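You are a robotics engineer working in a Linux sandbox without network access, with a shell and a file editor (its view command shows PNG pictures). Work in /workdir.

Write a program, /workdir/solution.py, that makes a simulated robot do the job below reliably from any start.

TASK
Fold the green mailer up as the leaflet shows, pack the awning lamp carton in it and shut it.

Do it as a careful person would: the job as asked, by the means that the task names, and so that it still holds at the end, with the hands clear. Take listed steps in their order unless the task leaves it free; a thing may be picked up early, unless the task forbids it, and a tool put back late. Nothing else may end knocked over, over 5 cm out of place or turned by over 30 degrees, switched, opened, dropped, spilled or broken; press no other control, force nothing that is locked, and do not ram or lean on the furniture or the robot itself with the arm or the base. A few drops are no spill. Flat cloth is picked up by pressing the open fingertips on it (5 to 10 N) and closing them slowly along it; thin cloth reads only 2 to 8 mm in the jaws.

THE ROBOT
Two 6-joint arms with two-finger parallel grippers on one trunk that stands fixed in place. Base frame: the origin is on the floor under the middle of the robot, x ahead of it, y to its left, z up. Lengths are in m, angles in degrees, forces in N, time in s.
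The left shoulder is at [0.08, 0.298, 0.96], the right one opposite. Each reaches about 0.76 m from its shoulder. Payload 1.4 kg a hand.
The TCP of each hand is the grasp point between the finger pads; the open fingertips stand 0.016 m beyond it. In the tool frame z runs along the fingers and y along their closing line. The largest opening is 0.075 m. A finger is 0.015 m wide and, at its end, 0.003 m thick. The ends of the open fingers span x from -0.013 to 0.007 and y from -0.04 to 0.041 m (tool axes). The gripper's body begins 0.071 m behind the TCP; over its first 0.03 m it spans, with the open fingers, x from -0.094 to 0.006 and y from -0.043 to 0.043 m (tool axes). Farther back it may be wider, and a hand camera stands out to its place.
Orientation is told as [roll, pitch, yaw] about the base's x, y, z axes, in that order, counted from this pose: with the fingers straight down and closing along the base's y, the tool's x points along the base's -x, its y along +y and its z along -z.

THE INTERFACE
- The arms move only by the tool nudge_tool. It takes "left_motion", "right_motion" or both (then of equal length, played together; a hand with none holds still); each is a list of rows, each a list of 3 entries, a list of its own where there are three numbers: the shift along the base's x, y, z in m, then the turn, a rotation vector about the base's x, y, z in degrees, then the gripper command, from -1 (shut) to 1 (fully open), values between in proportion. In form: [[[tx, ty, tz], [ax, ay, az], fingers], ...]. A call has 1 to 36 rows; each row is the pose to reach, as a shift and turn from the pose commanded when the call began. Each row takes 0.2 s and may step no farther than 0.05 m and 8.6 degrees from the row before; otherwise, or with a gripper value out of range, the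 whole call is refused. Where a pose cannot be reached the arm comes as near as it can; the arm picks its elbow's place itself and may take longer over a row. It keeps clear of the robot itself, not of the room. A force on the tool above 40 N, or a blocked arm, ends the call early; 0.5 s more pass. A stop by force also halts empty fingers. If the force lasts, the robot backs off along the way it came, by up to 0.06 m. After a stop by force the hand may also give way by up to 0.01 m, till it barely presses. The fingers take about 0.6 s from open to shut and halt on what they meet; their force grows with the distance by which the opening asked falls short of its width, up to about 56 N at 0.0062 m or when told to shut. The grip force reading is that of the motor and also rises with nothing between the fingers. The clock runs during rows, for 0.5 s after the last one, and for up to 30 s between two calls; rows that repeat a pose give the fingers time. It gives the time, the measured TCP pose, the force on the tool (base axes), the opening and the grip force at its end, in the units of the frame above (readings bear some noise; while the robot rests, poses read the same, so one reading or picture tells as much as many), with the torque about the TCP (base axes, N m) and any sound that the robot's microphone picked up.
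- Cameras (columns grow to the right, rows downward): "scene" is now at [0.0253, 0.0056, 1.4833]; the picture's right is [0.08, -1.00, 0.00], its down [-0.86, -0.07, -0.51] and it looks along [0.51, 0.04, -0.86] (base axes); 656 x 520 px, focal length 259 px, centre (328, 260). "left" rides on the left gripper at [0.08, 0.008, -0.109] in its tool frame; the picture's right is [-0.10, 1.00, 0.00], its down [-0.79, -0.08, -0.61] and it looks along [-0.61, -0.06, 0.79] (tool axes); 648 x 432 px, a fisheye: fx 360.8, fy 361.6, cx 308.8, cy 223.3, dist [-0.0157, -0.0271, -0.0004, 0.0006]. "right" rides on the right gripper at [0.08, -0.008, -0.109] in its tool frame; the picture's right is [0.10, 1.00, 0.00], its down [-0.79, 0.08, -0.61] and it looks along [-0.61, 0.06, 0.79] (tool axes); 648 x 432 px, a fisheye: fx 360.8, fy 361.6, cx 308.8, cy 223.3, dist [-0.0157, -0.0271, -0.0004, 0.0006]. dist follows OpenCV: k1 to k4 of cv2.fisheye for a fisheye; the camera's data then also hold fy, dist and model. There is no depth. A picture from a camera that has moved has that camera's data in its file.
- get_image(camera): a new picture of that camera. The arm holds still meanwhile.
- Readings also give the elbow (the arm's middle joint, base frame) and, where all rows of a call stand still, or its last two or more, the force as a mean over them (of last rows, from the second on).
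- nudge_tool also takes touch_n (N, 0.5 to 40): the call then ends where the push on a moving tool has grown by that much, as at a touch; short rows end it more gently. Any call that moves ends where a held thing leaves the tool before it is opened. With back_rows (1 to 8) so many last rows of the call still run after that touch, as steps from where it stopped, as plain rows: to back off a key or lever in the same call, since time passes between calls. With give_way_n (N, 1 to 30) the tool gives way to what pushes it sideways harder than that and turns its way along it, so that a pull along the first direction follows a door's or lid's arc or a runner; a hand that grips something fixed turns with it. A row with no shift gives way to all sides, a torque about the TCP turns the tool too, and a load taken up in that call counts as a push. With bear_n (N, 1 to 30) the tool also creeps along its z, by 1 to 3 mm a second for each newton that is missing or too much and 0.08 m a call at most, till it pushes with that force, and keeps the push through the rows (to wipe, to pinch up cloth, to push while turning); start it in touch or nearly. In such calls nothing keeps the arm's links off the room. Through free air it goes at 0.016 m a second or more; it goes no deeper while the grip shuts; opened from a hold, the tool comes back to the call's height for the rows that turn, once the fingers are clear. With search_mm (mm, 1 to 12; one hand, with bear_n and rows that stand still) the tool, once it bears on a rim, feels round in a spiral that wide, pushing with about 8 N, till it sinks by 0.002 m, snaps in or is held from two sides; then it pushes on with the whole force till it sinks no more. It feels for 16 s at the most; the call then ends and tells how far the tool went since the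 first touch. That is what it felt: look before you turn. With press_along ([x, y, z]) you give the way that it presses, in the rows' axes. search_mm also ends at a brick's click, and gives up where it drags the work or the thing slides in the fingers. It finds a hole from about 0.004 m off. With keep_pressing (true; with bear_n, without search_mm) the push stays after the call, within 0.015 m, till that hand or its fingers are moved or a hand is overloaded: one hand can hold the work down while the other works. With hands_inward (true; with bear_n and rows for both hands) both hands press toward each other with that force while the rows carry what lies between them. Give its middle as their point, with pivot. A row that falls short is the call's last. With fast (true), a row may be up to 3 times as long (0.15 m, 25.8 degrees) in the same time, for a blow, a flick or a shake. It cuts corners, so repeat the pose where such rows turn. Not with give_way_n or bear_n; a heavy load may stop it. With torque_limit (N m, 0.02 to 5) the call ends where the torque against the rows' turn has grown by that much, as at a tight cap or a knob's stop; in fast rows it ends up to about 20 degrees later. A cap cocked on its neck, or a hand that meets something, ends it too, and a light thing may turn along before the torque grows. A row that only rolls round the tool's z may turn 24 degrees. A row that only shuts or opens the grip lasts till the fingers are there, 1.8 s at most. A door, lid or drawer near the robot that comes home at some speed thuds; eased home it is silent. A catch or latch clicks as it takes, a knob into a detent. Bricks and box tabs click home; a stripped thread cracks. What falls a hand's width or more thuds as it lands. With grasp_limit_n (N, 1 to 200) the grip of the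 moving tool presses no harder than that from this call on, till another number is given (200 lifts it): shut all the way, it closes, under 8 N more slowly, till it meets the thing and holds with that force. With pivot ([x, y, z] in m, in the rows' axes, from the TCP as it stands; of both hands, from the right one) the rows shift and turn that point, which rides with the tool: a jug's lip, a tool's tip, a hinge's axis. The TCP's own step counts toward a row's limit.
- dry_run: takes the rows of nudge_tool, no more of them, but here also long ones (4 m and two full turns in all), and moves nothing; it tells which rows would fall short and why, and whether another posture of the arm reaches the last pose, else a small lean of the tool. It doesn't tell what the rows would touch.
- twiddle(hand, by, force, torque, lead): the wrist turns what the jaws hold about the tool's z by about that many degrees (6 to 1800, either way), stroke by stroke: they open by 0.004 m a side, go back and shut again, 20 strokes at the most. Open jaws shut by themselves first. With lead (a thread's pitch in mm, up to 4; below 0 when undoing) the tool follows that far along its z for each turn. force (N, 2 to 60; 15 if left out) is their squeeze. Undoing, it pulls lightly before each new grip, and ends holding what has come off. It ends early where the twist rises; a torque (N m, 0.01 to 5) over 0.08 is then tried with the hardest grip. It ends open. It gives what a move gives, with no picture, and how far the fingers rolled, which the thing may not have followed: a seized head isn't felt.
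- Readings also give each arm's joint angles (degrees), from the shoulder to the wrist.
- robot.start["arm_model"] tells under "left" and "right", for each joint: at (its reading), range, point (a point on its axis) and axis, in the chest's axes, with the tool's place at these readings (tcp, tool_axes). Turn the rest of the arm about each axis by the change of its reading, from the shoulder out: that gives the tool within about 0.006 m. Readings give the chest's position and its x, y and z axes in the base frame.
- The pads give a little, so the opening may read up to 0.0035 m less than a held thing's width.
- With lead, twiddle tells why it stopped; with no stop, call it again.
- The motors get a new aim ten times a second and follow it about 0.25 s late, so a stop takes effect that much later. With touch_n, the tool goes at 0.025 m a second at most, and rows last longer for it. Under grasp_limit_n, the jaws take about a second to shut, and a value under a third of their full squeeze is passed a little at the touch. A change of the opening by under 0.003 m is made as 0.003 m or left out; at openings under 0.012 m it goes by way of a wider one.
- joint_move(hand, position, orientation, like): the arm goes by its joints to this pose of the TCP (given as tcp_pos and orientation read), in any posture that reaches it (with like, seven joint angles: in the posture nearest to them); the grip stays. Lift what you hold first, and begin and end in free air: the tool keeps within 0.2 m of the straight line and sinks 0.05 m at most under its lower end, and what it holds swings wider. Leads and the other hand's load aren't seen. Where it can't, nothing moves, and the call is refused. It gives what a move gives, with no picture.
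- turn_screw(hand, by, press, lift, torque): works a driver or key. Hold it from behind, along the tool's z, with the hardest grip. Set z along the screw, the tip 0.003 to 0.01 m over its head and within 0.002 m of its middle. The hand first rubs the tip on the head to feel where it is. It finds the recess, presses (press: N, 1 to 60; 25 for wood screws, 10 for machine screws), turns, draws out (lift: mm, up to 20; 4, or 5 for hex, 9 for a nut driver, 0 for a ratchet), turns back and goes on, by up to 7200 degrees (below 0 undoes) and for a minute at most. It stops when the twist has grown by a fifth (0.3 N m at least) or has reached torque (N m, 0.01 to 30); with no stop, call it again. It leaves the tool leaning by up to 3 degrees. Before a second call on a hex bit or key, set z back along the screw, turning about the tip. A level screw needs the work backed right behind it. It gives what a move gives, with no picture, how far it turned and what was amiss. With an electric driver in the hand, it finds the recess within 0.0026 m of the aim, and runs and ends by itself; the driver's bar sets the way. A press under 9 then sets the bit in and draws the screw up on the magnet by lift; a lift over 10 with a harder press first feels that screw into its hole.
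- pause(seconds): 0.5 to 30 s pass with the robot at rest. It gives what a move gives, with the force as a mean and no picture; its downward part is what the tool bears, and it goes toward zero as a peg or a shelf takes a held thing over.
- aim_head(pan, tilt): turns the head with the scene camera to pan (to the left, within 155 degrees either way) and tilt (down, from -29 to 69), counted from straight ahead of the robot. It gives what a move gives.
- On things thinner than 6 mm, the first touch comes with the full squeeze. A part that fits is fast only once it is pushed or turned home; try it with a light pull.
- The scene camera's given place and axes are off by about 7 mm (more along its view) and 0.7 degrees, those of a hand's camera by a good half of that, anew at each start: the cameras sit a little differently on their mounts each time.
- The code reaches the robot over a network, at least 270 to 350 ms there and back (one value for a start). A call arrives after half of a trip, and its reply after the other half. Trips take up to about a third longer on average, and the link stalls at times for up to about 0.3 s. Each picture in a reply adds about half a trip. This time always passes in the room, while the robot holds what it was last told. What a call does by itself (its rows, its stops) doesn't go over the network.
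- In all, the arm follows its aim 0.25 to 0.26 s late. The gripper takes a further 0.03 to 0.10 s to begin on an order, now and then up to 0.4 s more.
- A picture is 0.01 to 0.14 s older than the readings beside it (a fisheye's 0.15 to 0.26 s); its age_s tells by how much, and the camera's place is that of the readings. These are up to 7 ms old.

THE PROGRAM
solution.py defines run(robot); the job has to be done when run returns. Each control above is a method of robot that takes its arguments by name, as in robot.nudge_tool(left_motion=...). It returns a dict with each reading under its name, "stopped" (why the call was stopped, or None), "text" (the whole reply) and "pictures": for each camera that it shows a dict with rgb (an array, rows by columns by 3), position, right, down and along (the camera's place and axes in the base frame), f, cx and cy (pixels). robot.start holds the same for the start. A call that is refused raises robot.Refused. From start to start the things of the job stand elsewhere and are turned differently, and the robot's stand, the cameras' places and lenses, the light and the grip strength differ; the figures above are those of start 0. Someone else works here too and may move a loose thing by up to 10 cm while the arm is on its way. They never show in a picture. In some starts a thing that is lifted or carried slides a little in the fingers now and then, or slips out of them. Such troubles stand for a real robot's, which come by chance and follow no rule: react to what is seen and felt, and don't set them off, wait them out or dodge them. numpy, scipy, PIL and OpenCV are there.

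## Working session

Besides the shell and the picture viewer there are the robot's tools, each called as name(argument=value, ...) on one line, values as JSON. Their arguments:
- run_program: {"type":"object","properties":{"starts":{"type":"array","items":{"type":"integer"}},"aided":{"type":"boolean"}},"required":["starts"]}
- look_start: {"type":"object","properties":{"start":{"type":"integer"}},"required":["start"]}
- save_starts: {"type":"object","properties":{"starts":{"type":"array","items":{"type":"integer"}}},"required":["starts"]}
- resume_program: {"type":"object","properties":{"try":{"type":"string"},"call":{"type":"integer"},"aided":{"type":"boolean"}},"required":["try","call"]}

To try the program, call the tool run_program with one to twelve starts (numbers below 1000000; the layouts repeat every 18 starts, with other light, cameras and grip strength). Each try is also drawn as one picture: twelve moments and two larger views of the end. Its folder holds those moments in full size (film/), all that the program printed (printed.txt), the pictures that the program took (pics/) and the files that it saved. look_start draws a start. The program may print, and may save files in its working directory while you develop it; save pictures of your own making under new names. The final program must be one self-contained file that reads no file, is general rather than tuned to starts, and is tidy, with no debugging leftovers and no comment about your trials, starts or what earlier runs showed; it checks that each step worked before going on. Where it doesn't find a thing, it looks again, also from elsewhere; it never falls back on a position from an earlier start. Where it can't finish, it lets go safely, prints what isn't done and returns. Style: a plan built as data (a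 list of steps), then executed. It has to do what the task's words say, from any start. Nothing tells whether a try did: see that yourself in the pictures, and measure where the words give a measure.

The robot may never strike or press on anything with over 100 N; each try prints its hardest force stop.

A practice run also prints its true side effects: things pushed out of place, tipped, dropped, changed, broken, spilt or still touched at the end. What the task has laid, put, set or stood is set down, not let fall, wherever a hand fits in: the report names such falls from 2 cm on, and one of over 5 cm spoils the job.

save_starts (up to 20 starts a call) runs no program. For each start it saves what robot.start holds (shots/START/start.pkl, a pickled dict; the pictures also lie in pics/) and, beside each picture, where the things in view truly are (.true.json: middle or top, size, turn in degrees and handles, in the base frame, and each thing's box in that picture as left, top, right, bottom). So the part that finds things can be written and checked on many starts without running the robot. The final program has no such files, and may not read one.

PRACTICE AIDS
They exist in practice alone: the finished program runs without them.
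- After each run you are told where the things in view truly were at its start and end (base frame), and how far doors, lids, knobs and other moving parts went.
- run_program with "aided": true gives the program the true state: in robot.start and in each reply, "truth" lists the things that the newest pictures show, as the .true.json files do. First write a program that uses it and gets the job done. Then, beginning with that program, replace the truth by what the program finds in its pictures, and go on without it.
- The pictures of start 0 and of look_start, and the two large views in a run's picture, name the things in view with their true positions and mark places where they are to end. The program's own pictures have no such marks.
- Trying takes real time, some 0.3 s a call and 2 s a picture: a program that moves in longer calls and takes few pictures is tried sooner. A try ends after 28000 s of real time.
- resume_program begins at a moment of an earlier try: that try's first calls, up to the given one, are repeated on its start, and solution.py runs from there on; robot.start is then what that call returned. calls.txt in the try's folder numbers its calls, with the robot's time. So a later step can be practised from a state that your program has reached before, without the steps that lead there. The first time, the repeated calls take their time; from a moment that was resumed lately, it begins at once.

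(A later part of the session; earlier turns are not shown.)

run_program(starts=[0,3,18,21], aided=true)

```text
start 0: the program ran to its end; ended at 52 s after 28 calls; force stops 0; side effects: none; picture: runs/030_start0/film.png
truly, at the start (base frame, m): green mailer middle [0.394, 0.272, 0.741], turned -82.0 degrees; awning lamp carton middle [0.582, -0.269, 0.756], turned -59.0 degrees; green mailer inside top [0.398, 0.273, 0.743], turned -82.0 degrees; green mailer front wall middle [0.297, 0.259, 0.741], turned to 0.0 degrees (shut 90.0, open 0.0); green mailer left front ear middle [0.279, 0.393, 0.741], turned to -0.0 degrees (shut 90.0, open 0.0); green mailer right front ear middle [0.316, 0.125, 0.741], turned to -0.0 degrees (shut 90.0, open 0.0); green mailer left outer wall middle [0.374, 0.411, 0.741], turned to 0.0 degrees (shut 90.0, open 0.0); green mailer left wall top middle [0.37, 0.445, 0.741], turned to 0.0 degrees (shut 90.0, open 0.0); green mailer right outer wall middle [0.413, 0.134, 0.741], turned to 0.0 degrees (shut 90.0, open 0.0); green mailer back wall middle [0.491, 0.286, 0.741], turned to -0.0 degrees (shut 90.0, open 0.0); green mailer left inner wall middle [0.365, 0.479, 0.741], turned to 0.0 degrees (shut 90.0, open 0.0); green mailer right wall top middle [0.418, 0.099, 0.741], turned to 0.0 degrees (shut 90.0, open 0.0); green mailer left back ear middle [0.471, 0.419, 0.741], turned to 0.0 degrees (shut 90.0, open 0.0); green mailer right inner wall middle [0.422, 0.065, 0.741], turned to 0.0 degrees (shut 90.0, open 0.0); drill bit middle [0.515, -0.16, 0.743], turned -7.0 degrees; green mailer right back ear middle [0.508, 0.152, 0.741], turned to 0.0 degrees (shut 90.0, open 0.0)
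truly, at the end (base frame, m): green mailer middle [0.379, 0.27, 0.742], turned -82.0 degrees; awning lamp carton middle [0.582, -0.269, 0.756], turned -59.0 degrees; green mailer inside top [0.383, 0.27, 0.743], turned -82.0 degrees; green mailer front wall middle [0.283, 0.256, 0.75], turned to 16.5 degrees (shut 90.0, open 0.0); green mailer left front ear middle [0.265, 0.39, 0.75], turned to -0.0 degrees (shut 90.0, open 0.0); green mailer left outer wall middle [0.359, 0.408, 0.742], turned to 0.0 degrees (shut 90.0, open 0.0); green mailer right front ear middle [0.304, 0.123, 0.75], turned to 0.0 degrees (shut 90.0, open 0.0); green mailer left wall top middle [0.354, 0.443, 0.742], turned to -0.0 degrees (shut 90.0, open 0.0); green mailer left inner wall middle [0.349, 0.477, 0.742], turned to 0.0 degrees (shut 90.0, open 0.0); green mailer back wall middle [0.476, 0.284, 0.742], turned to -0.0 degrees (shut 90.0, open 0.0); green mailer right outer wall middle [0.399, 0.131, 0.742], turned to 0.0 degrees (shut 90.0, open 0.0); green mailer left back ear middle [0.455, 0.417, 0.742], turned to 0.0 degrees (shut 90.0, open 0.0); green mailer right wall top middle [0.404, 0.097, 0.742], turned to -0.0 degrees (shut 90.0, open 0.0); green mailer right back ear middle [0.494, 0.15, 0.742], turned to 0.0 degrees (shut 90.0, open 0.0); green mailer right inner wall middle [0.409, 0.063, 0.742], turned to -0.0 degrees (shut 90.0, open 0.0); green mailer lid middle [0.571, 0.298, 0.742], turned to 0.0 degrees (shut 90.0, open 0.0)
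truly, parts that move: green mailer front wall turns from 90 (shut) to 0 (open) degrees: 0 at the start, 0 to 45.5 on the way, 16.5 at the end; green mailer left front ear turns from 90 (shut) to 0 (open) degrees: -0 at the start, -0 to -0 on the way, -0 at the end; green mailer right front ear turns from 90 (shut) to 0 (open) degrees: -0 at the start, -0 to -0 on the way, 0 at the end; green mailer left outer wall turns from 90 (shut) to 0 (open) degrees: 0 at the start, 0 to 0 on the way, 0 at the end; green mailer left wall top turns from 90 (shut) to 0 (open) degrees: 0 at the start, 0 to 0 on the way, -0 at the end; green mailer right outer wall turns from 90 (shut) to 0 (open) degrees: 0 at the start, 0 to 0 on the way, 0 at the end; green mailer back wall turns from 90 (shut) to 0 (open) degrees: -0 at the start, -0 to -0 on the way, -0 at the end; green mailer left inner wall turns from 90 (shut) to 0 (open) degrees: 0 at the start, 0 to 0 on the way, 0 at the end

start 3: the program ran to its end; ended at 49 s after 24 calls; force stops 0; side effects: none; picture: runs/030_start3/film.png
truly, at the start (base frame, m): green mailer middle [0.388, 0.231, 0.741], turned -101.0 degrees; awning lamp carton middle [0.63, -0.025, 0.756], turned -13.0 degrees; green mailer inside top [0.392, 0.23, 0.743], turned -101.0 degrees; green mailer left front ear middle [0.318, 0.381, 0.741], turned to -0.0 degrees (shut 90.0, open 0.0); green mailer left outer wall middle [0.414, 0.369, 0.741], turned to 0.0 degrees (shut 90.0, open 0.0); green mailer left wall top middle [0.42, 0.403, 0.741], turned to 0.0 degrees (shut 90.0, open 0.0); green mailer left inner wall middle [0.426, 0.437, 0.741], turned to 0.0 degrees (shut 90.0, open 0.0); green mailer front wall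 middle [0.292, 0.249, 0.741], turned to 0.0 degrees (shut 90.0, open 0.0); green mailer left back ear middle [0.508, 0.346, 0.741], turned to 0.0 degrees (shut 90.0, open 0.0); green mailer back wall middle [0.484, 0.213, 0.741], turned to -0.0 degrees (shut 90.0, open 0.0); green mailer left lid wing middle [0.603, 0.314, 0.741], turned to 0.0 degrees (shut 90.0, open 0.0); drill bit middle [0.515, -0.16, 0.743], turned -7.0 degrees; green mailer right front ear middle [0.268, 0.116, 0.741], turned to -0.0 degrees (shut 90.0, open 0.0); green mailer lid middle [0.579, 0.195, 0.741], turned to -0.0 degrees (shut 90.0, open 0.0); green mailer right outer wall middle [0.362, 0.093, 0.741], turned to 0.0 degrees (shut 90.0, open 0.0); green mailer right back ear middle [0.458, 0.081, 0.741], turned to 0.0 degrees (shut 90.0, open 0.0)
truly, at the end (base frame, m): green mailer middle [0.373, 0.232, 0.742], turned -99.0 degrees; awning lamp carton middle [0.63, -0.025, 0.756], turned -13.0 degrees; green mailer inside top [0.377, 0.231, 0.743], turned -99.0 degrees; green mailer front wall middle [0.277, 0.248, 0.742], turned to 0.0 degrees (shut 90.0, open 0.0); green mailer left front ear middle [0.3, 0.381, 0.742], turned to 0.0 degrees (shut 90.0, open 0.0); green mailer left outer wall middle [0.396, 0.37, 0.742], turned to -0.0 degrees (shut 90.0, open 0.0); green mailer left wall top middle [0.402, 0.404, 0.742], turned to 0.0 degrees (shut 90.0, open 0.0); green mailer right front ear middle [0.256, 0.115, 0.742], turned to 0.0 degrees (shut 90.0, open 0.0); green mailer back wall middle [0.47, 0.215, 0.742], turned to -0.0 degrees (shut 90.0, open 0.0); green mailer left inner wall middle [0.408, 0.438, 0.742], turned to 0.0 degrees (shut 90.0, open 0.0); green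 mailer right outer wall middle [0.35, 0.093, 0.742], turned to 0.0 degrees (shut 90.0, open 0.0); green mailer left back ear middle [0.491, 0.349, 0.742], turned to 0.0 degrees (shut 90.0, open 0.0); green mailer right wall top middle [0.344, 0.059, 0.742], turned to 0.0 degrees (shut 90.0, open 0.0); green mailer right back ear middle [0.446, 0.083, 0.742], turned to 0.0 degrees (shut 90.0, open 0.0); green mailer right inner wall middle [0.339, 0.025, 0.742], turned to 0.0 degrees (shut 90.0, open 0.0); green mailer lid middle [0.565, 0.199, 0.741], turned to 0.0 degrees (shut 90.0, open 0.0)
truly, parts that move: green mailer left front ear turns from 90 (shut) to 0 (open) degrees: -0 at the start, -0 to -0 on the way, 0 at the end; green mailer left outer wall turns from 90 (shut) to 0 (open) degrees: 0 at the start, 0 to 0 on the way, -0 at the end; green mailer left wall top turns from 90 (shut) to 0 (open) degrees: 0 at the start, 0 to 0 on the way, 0 at the end; green mailer left inner wall turns from 90 (shut) to 0 (open) degrees: 0 at the start, 0 to 0 on the way, 0 at the end; green mailer front wall turns from 90 (shut) to 0 (open) degrees: 0 at the start, 0 to 1 on the way, 0 at the end; green mailer left back ear turns from 90 (shut) to 0 (open) degrees: 0 at the start, 0 to 0 on the way, 0 at the end; green mailer back wall turns from 90 (shut) to 0 (open) degrees: -0 at the start, -0 to -0 on the way, -0 at the end; green mailer left lid wing turns from 90 (shut) to 0 (open) degrees: 0 at the start, 0 to 0 on the way, 0 at the end

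start 18: the program ran to its end; ended at 60 s after 31 calls; force stops 1, the hardest at 40 N; side effects: none; picture: runs/030_start18/film.png
truly, at the start (base frame, m): green mailer middle [0.394, 0.272, 0.741], turned -82.0 degrees; awning lamp carton middle [0.582, -0.269, 0.756], turned -59.0 degrees; green mailer inside top [0.398, 0.273, 0.743], turned -82.0 degrees; green mailer left outer wall middle [0.374, 0.411, 0.741], turned to 0.0 degrees (shut 90.0, open 0.0); green mailer left front ear middle [0.279, 0.393, 0.741], turned to -0.0 degrees (shut 90.0, open 0.0); green mailer left wall top middle [0.37, 0.445, 0.741], turned to 0.0 degrees (shut 90.0, open 0.0); green mailer front wall middle [0.297, 0.259, 0.741], turned to 0.0 degrees (shut 90.0, open 0.0); green mailer left back ear middle [0.471, 0.419, 0.741], turned to 0.0 degrees (shut 90.0, open 0.0); green mailer left inner wall middle [0.365, 0.479, 0.741], turned to 0.0 degrees (shut 90.0, open 0.0); green mailer back wall middle [0.491, 0.286, 0.741], turned to -0.0 degrees (shut 90.0, open 0.0); green mailer left lid wing middle [0.571, 0.419, 0.741], turned to 0.0 degrees (shut 90.0, open 0.0); green mailer right outer wall middle [0.413, 0.134, 0.741], turned to 0.0 degrees (shut 90.0, open 0.0); green mailer lid middle [0.586, 0.299, 0.741], turned to -0.0 degrees (shut 90.0, open 0.0); green mailer right front ear middle [0.316, 0.125, 0.741], turned to -0.0 degrees (shut 90.0, open 0.0); green mailer right back ear middle [0.508, 0.152, 0.741], turned to 0.0 degrees (shut 90.0, open 0.0); green mailer right wall top middle [0.418, 0.099, 0.741], turned to 0.0 degrees (shut 90.0, open 0.0)
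truly, at the end (base frame, m): green mailer middle [0.383, 0.267, 0.742], turned -81.0 degrees; awning lamp carton middle [0.582, -0.269, 0.756], turned -59.0 degrees; green mailer inside top [0.387, 0.268, 0.743], turned -81.0 degrees; green mailer front wall middle [0.286, 0.253, 0.742], turned to 0.7 degrees (shut 90.0, open 0.0); green mailer left front ear middle [0.267, 0.386, 0.742], turned to 0.0 degrees (shut 90.0, open 0.0); green mailer left outer wall middle [0.362, 0.406, 0.742], turned to 0.0 degrees (shut 90.0, open 0.0); green mailer left wall top middle [0.357, 0.44, 0.742], turned to -0.0 degrees (shut 90.0, open 0.0); green mailer right front ear middle [0.308, 0.119, 0.742], turned to 0.1 degrees (shut 90.0, open 0.0); green mailer left inner wall middle [0.352, 0.474, 0.742], turned to -0.0 degrees (shut 90.0, open 0.0); green mailer back wall middle [0.48, 0.282, 0.742], turned to -0.0 degrees (shut 90.0, open 0.0); green mailer right outer wall middle [0.404, 0.129, 0.742], turned to 0.0 degrees (shut 90.0, open 0.0); green mailer left back ear middle [0.459, 0.415, 0.742], turned to 0.0 degrees (shut 90.0, open 0.0); green mailer right wall top middle [0.409, 0.094, 0.742], turned to -0.0 degrees (shut 90.0, open 0.0); green mailer right back ear middle [0.499, 0.148, 0.742], turned to 0.0 degrees (shut 90.0, open 0.0); green mailer right inner wall middle [0.414, 0.06, 0.742], turned to -0.0 degrees (shut 90.0, open 0.0); green mailer lid middle [0.575, 0.296, 0.742], turned to 0.0 degrees (shut 90.0, open 0.0)
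truly, parts that move: green mailer left outer wall turns from 90 (shut) to 0 (open) degrees: 0 at the start, 0 to 0 on the way, 0 at the end; green mailer left front ear turns from 90 (shut) to 0 (open) degrees: -0 at the start, -0 to -0 on the way, 0 at the end; green mailer left wall top turns from 90 (shut) to 0 (open) degrees: 0 at the start, 0 to 0 on the way, -0 at the end; green mailer front wall turns from 90 (shut) to 0 (open) degrees: 0 at the start, 0 to 16.9 on the way, 0.7 at the end; green mailer left back ear turns from 90 (shut) to 0 (open) degrees: 0 at the start, 0 to 0 on the way, 0 at the end; green mailer left inner wall turns from 90 (shut) to 0 (open) degrees: 0 at the start, 0 to 0 on the way, -0 at the end; green mailer back wall turns from 90 (shut) to 0 (open) degrees: -0 at the start, -0 to -0 on the way, -0 at the end; green mailer left lid wing turns from 90 (shut) to 0 (open) degrees: 0 at the start, 0 to 0 on the way, 0 at the end

start 21: the program ran to its end; ended at 48 s after 24 calls; force stops 0; side effects: none; picture: runs/030_start21/film.png
truly, at the start (base frame, m): green mailer middle [0.388, 0.231, 0.741], turned -101.0 degrees; awning lamp carton middle [0.63, -0.025, 0.756], turned -13.0 degrees; green mailer inside top [0.392, 0.23, 0.743], turned -101.0 degrees; green mailer front wall middle [0.292, 0.249, 0.741], turned to 0.0 degrees (shut 90.0, open 0.0); green mailer left front ear middle [0.318, 0.381, 0.741], turned to -0.0 degrees (shut 90.0, open 0.0); green mailer right front ear middle [0.268, 0.116, 0.741], turned to -0.0 degrees (shut 90.0, open 0.0); green mailer left outer wall middle [0.414, 0.369, 0.741], turned to 0.0 degrees (shut 90.0, open 0.0); green mailer right outer wall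 middle [0.362, 0.093, 0.741], turned to 0.0 degrees (shut 90.0, open 0.0); green mailer left wall top middle [0.42, 0.403, 0.741], turned to 0.0 degrees (shut 90.0, open 0.0); green mailer back wall middle [0.484, 0.213, 0.741], turned to -0.0 degrees (shut 90.0, open 0.0); green mailer right wall top middle [0.356, 0.059, 0.741], turned to 0.0 degrees (shut 90.0, open 0.0); green mailer left inner wall middle [0.426, 0.437, 0.741], turned to 0.0 degrees (shut 90.0, open 0.0); green mailer left back ear middle [0.508, 0.346, 0.741], turned to 0.0 degrees (shut 90.0, open 0.0); green mailer right back ear middle [0.458, 0.081, 0.741], turned to 0.0 degrees (shut 90.0, open 0.0); green mailer right inner wall middle [0.349, 0.025, 0.741], turned to 0.0 degrees (shut 90.0, open 0.0); drill bit middle [0.515, -0.16, 0.743], turned -7.0 degrees
truly, at the end (base frame, m): green mailer middle [0.374, 0.232, 0.742], turned -100.0 degrees; awning lamp carton middle [0.63, -0.025, 0.756], turned -13.0 degrees; green mailer inside top [0.378, 0.231, 0.743], turned -100.0 degrees; green mailer front wall middle [0.278, 0.249, 0.742], turned to 0.0 degrees (shut 90.0, open 0.0); green mailer left front ear middle [0.302, 0.381, 0.742], turned to 0.0 degrees (shut 90.0, open 0.0); green mailer left outer wall middle [0.398, 0.37, 0.742], turned to 0.0 degrees (shut 90.0, open 0.0); green mailer left wall top middle [0.404, 0.404, 0.742], turned to -0.0 degrees (shut 90.0, open 0.0); green mailer right front ear middle [0.256, 0.116, 0.742], turned to 0.0 degrees (shut 90.0, open 0.0); green mailer back wall middle [0.471, 0.215, 0.742], turned to -0.0 degrees (shut 90.0, open 0.0); green mailer left inner wall middle [0.41, 0.438, 0.742], turned to -0.0 degrees (shut 90.0, open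 0.0); green mailer right outer wall middle [0.35, 0.094, 0.742], turned to 0.0 degrees (shut 90.0, open 0.0); green mailer left back ear middle [0.492, 0.348, 0.742], turned to 0.0 degrees (shut 90.0, open 0.0); green mailer right wall top middle [0.344, 0.06, 0.742], turned to 0.0 degrees (shut 90.0, open 0.0); green mailer right back ear middle [0.446, 0.083, 0.742], turned to 0.0 degrees (shut 90.0, open 0.0); green mailer right inner wall middle [0.338, 0.026, 0.742], turned to 0.0 degrees (shut 90.0, open 0.0); green mailer lid middle [0.566, 0.199, 0.742], turned to 0.0 degrees (shut 90.0, open 0.0)
truly, parts that move: green mailer front wall turns from 90 (shut) to 0 (open) degrees: 0 at the start, 0 to 7.5 on the way, 0 at the end; green mailer left front ear turns from 90 (shut) to 0 (open) degrees: -0 at the start, -0 to -0 on the way, 0 at the end; green mailer right front ear turns from 90 (shut) to 0 (open) degrees: -0 at the start, -0 to -0 on the way, 0 at the end; green mailer left outer wall turns from 90 (shut) to 0 (open) degrees: 0 at the start, 0 to 0 on the way, 0 at the end; green mailer right outer wall turns from 90 (shut) to 0 (open) degrees: 0 at the start, 0 to 0 on the way, 0 at the end; green mailer left wall top turns from 90 (shut) to 0 (open) degrees: 0 at the start, 0 to 0 on the way, -0 at the end; green mailer back wall turns from 90 (shut) to 0 (open) degrees: -0 at the start, -0 to -0 on the way, -0 at the end; green mailer right wall top turns from 90 (shut) to 0 (open) degrees: 0 at the start, 0 to 0 on the way, 0 at the end
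```

```bash
cd /workdir; for s in 0 18 3 21; do echo "### $s"; grep -v "look\|pried\|option\|real" runs/030_start$s/log.txt | sed 's/   */ /g' | cut -c1-110; done
```

```text
### 0
== A
 3 front=0.0 w74.8 g0 F[1.2, 1.0, 29.3] dq[ 0 4 2 -4 4 0] tip[ -37. -103. 5.] x394
 -4 front=6.1 w62.9 g9 F[-7.0, -2.9, 21.2] dq[ 1 4 0 -4 4 2] tip[-37. -96. 10.] x393
 -4 front=6.3 w62.7 g8 F[-7.5, -2.7, 20.3] dq[ 1 3 0 -6 3 2] tip[-36. -95. 10.] x393
 -4 front=6.3 w62.7 g9 F[-7.3, -2.8, 20.2] dq[ 1 3 0 -6 3 2] tip[-36. -95. 10.] x393
 -10 front=12.0 w62.6 g7 F[-7.8, -2.3, 20.0] dq[ 1 3 0 -8 3 3] tip[-36. -94. 14.] x393
 -15 front=17.6 w62.4 g7 F[-8.0, -2.3, 19.6] dq[ 1 3 -1 -9 3 3] tip[-36. -92. 18.] x393
 -21 front=23.3 w62.2 g6 F[-9.2, -0.9, 18.5] dq[ 1 4 -1 -10 3 3] tip[-35. -90. 22.] x393
 -27 front=5.8 w46.1 g0 F[-4.1, 0.7, 15.3] dq[ 0 3 0 -10 2 3] tip[-34. -85. 22.] x395
 -32 front=5.8 w20.6 g0 F[-5.3, -0.7, 12.7] dq[ 1 3 -1 -8 2 3] tip[-33. -72. 18.] x393
 -38 front=5.9 w0.0 g36 F[-3.6, -0.7, 12.5] dq[ 1 3 -1 -7 2 3] tip[-32. -61. 13.] x391
== B
 3 front=6.1 w75.0 g0 F[-1.4, -0.5, 29.1] dq[ 0 4 2 -5 4 0] tip[ -36. -103. 5.] x381
 -4 front=12.0 w61.2 g6 F[-5.6, -2.6, 21.4] dq[ 1 4 0 -3 4 2] tip[-36. -94. 10.] x380
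 -10 front=18.1 w61.0 g5 F[-5.0, -2.9, 19.8] dq[ 1 4 0 -5 4 2] tip[-36. -93. 14.] x380
 -15 front=23.9 w60.9 g4 F[-4.7, -2.7, 19.8] dq[ 1 4 1 -7 3 3] tip[-35. -91. 18.] x380
 -21 front=29.1 w60.7 g3 F[-4.7, -2.8, 19.9] dq[ 1 4 0 -7 3 3] tip[-35. -90. 21.] x380
 -27 front=34.9 w60.5 g2 F[-4.0, -1.4, 19.2] dq[ 1 4 0 -9 3 3] tip[-35. -87. 25.] x380
 -32 front=40.1 w58.8 g22 F[-3.0, -2.5, 18.4] dq[ 1 4 0 -10 2 3] tip[-34. -85. 29.] x380
 -38 front=45.5 w59.0 g6 F[-2.3, -1.4, 17.5] dq[ 1 4 0 -11 2 4] tip[-34. -83. 31.] x380
### 18
== A
 3 front=0.0 w74.7 g0 F[1.6, 1.0, 27.9] dq[ 0 4 2 -4 3 0] tip[ -36. -101. 5.] x394
 TEXT 6 stopped in row 8 (left hand): the force on the tool passed its limit at 40 N (the readings are from af
 -4 front=1.6 w57.6 g3 F[-1.2, 0.2, 0.2] dq[0 0 0 0 0 0] tip[-38. -97. 6.] x393
 -4 front=0.0 w13.9 g0 F[-4.0, 1.9, 14.8] dq[ 0 3 0 -4 4 1] tip[-36. -79. 7.] x393
 -4 front=0.0 w0.0 g19 F[-2.7, 0.0, 13.7] dq[ 0 3 0 -2 4 1] tip[-35. -72. 7.] x392
 -10 front=0.0 w0.0 g18 F[-4.4, 0.0, 12.8] dq[ 0 3 0 -3 4 1] tip[-35. -71. 8.] x392
== B
 3 front=0.0 w74.9 g0 F[0.6, 0.2, 27.9] dq[ 0 4 2 -4 2 0] tip[ -35. -101. 5.] x391
 -4 front=5.7 w61.6 g6 F[-5.9, -1.4, 19.8] dq[ 1 4 0 -3 4 2] tip[-35. -94. 9.] x390
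 -10 front=11.3 w61.4 g5 F[-5.5, -2.0, 19.3] dq[ 1 4 0 -4 4 2] tip[-35. -93. 13.] x390
 -15 front=0.1 w46.5 g0 F[-3.6, -0.5, 15.8] dq[ 0 3 0 -5 3 2] tip[-34. -85. 14.] x389
== A
 3 front=0.0 w74.9 g0 F[-0.1, -0.2, 26.4] dq[ 0 4 2 -4 3 0] tip[ -35. -101. 5.] x389
 -4 front=5.8 w61.9 g6 F[-7.4, -1.8, 19.5] dq[ 1 4 0 -3 4 2] tip[-35. -94. 9.] x388
 -4 front=6.2 w61.7 g6 F[-8.4, -1.9, 20.7] dq[ 1 3 0 -6 3 3] tip[-35. -93. 9.] x388
 -4 front=6.2 w61.7 g6 F[-8.4, -1.2, 20.0] dq[ 1 3 0 -6 3 3] tip[-35. -93. 9.] x388
 -10 front=11.5 w61.7 g4 F[-7.8, -1.5, 17.8] dq[ 1 3 -1 -7 3 3] tip[-35. -92. 12.] x388
 -15 front=16.9 w61.6 g4 F[-6.8, -0.9, 18.2] dq[ 1 3 -1 -8 2 3] tip[-35. -91. 16.] x388
 -21 front=0.7 w19.2 g0 F[-4.8, 1.6, 12.0] dq[ 0 2 0 -6 2 2] tip[-32. -71. 11.] x386
### 3
== B
 3 front=0.0 w74.7 g0 F[-0.1, -2.0, 20.9] dq[0 3 2 0 2 0] tip[ -34. -102. 0.] x388
 -4 front=0.0 w27.5 g0 F[-1.3, -0.6, 10.5] dq[0 2 1 2 4 1] tip[-37. -82. 2.] x384
== A
 3 front=0.0 w74.7 g0 F[-0.3, -2.2, 20.8] dq[0 3 2 0 2 0] tip[ -34. -102. -1.] x383
 -4 front=1.0 w50.5 g0 F[-3.8, 0.0, 10.5] dq[0 2 0 1 3 1] tip[-34. -92. 2.] x381
 -4 front=0.3 w17.5 g0 F[-1.5, 0.4, 4.8] dq[0 2 0 0 3 1] tip[-34. -76. 1.] x378
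 -4 front=0.0 w0.0 g1 F[-0.6, 0.4, 3.5] dq[0 2 0 1 2 0] tip[-32. -70. 1.] x377
 -10 front=0.0 w0.0 g0 F[-2.6, 0.5, 4.9] dq[ 0 2 -1 0 2 1] tip[-32. -70. 1.] x377
== A
 3 front=0.0 w74.5 g0 F[-1.4, -1.0, 20.6] dq[0 3 2 0 3 0] tip[ -34. -103. 0.] x377
 -4 front=0.0 w34.3 g0 F[-1.3, 0.3, 10.0] dq[0 2 1 1 3 0] tip[-36. -86. 3.] x374
### 21
== B
 3 front=0.0 w75.0 g0 F[0.2, 0.3, 19.5] dq[0 4 2 0 3 1] tip[ -34. -102. 1.] x388
 -4 front=0.0 w26.2 g1 F[-1.1, 0.0, 9.2] dq[0 2 1 2 3 0] tip[-36. -81. 2.] x384
== A
 3 front=0.0 w74.5 g0 F[2.0, -1.4, 17.3] dq[0 3 2 0 1 1] tip[ -33. -102. -0.] x383
 -4 front=7.5 w53.5 g13 F[-4.2, -0.3, 14.1] dq[ 1 3 1 -1 3 1] tip[-34. -99. 5.] x381
 -4 front=0.0 w30.5 g0 F[-3.3, -0.4, 7.4] dq[ 0 2 0 -2 3 1] tip[-34. -89. 3.] x380
 -4 front=0.0 w8.0 g0 F[-1.2, 0.4, 6.8] dq[0 2 0 0 3 1] tip[-33. -79. 1.] x379
 -10 front=0.0 w0.0 g0 F[-3.6, 1.0, 6.9] dq[ 0 2 -1 0 2 1] tip[-33. -76. 1.] x378
== A
 3 front=0.0 w75.0 g0 F[0.2, -1.4, 20.2] dq[ 0 3 2 0 2 -1] tip[ -34. -103. -0.] x379
 -4 front=0.0 w33.8 g1 F[-2.3, -1.0, 9.4] dq[0 2 0 2 4 1] tip[-34. -86. 2.] x376
```

```bash
cd /workdir; ls; wc -l exp/steps.py exp/m6.py exp/job.py exp/z2.py src/*.py
```

```text
exp
out
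pics
runs
shots
sim
solution.py
src
start0
tools
  482 exp/steps.py
   26 exp/m6.py
   82 exp/job.py
   37 exp/z2.py
   38 src/body.py
   35 src/cam.py
  128 src/fit.py
  133 src/kin.py
   67 src/model.py
  139 src/motion.py
   48 src/mount.py
 1215 total
```

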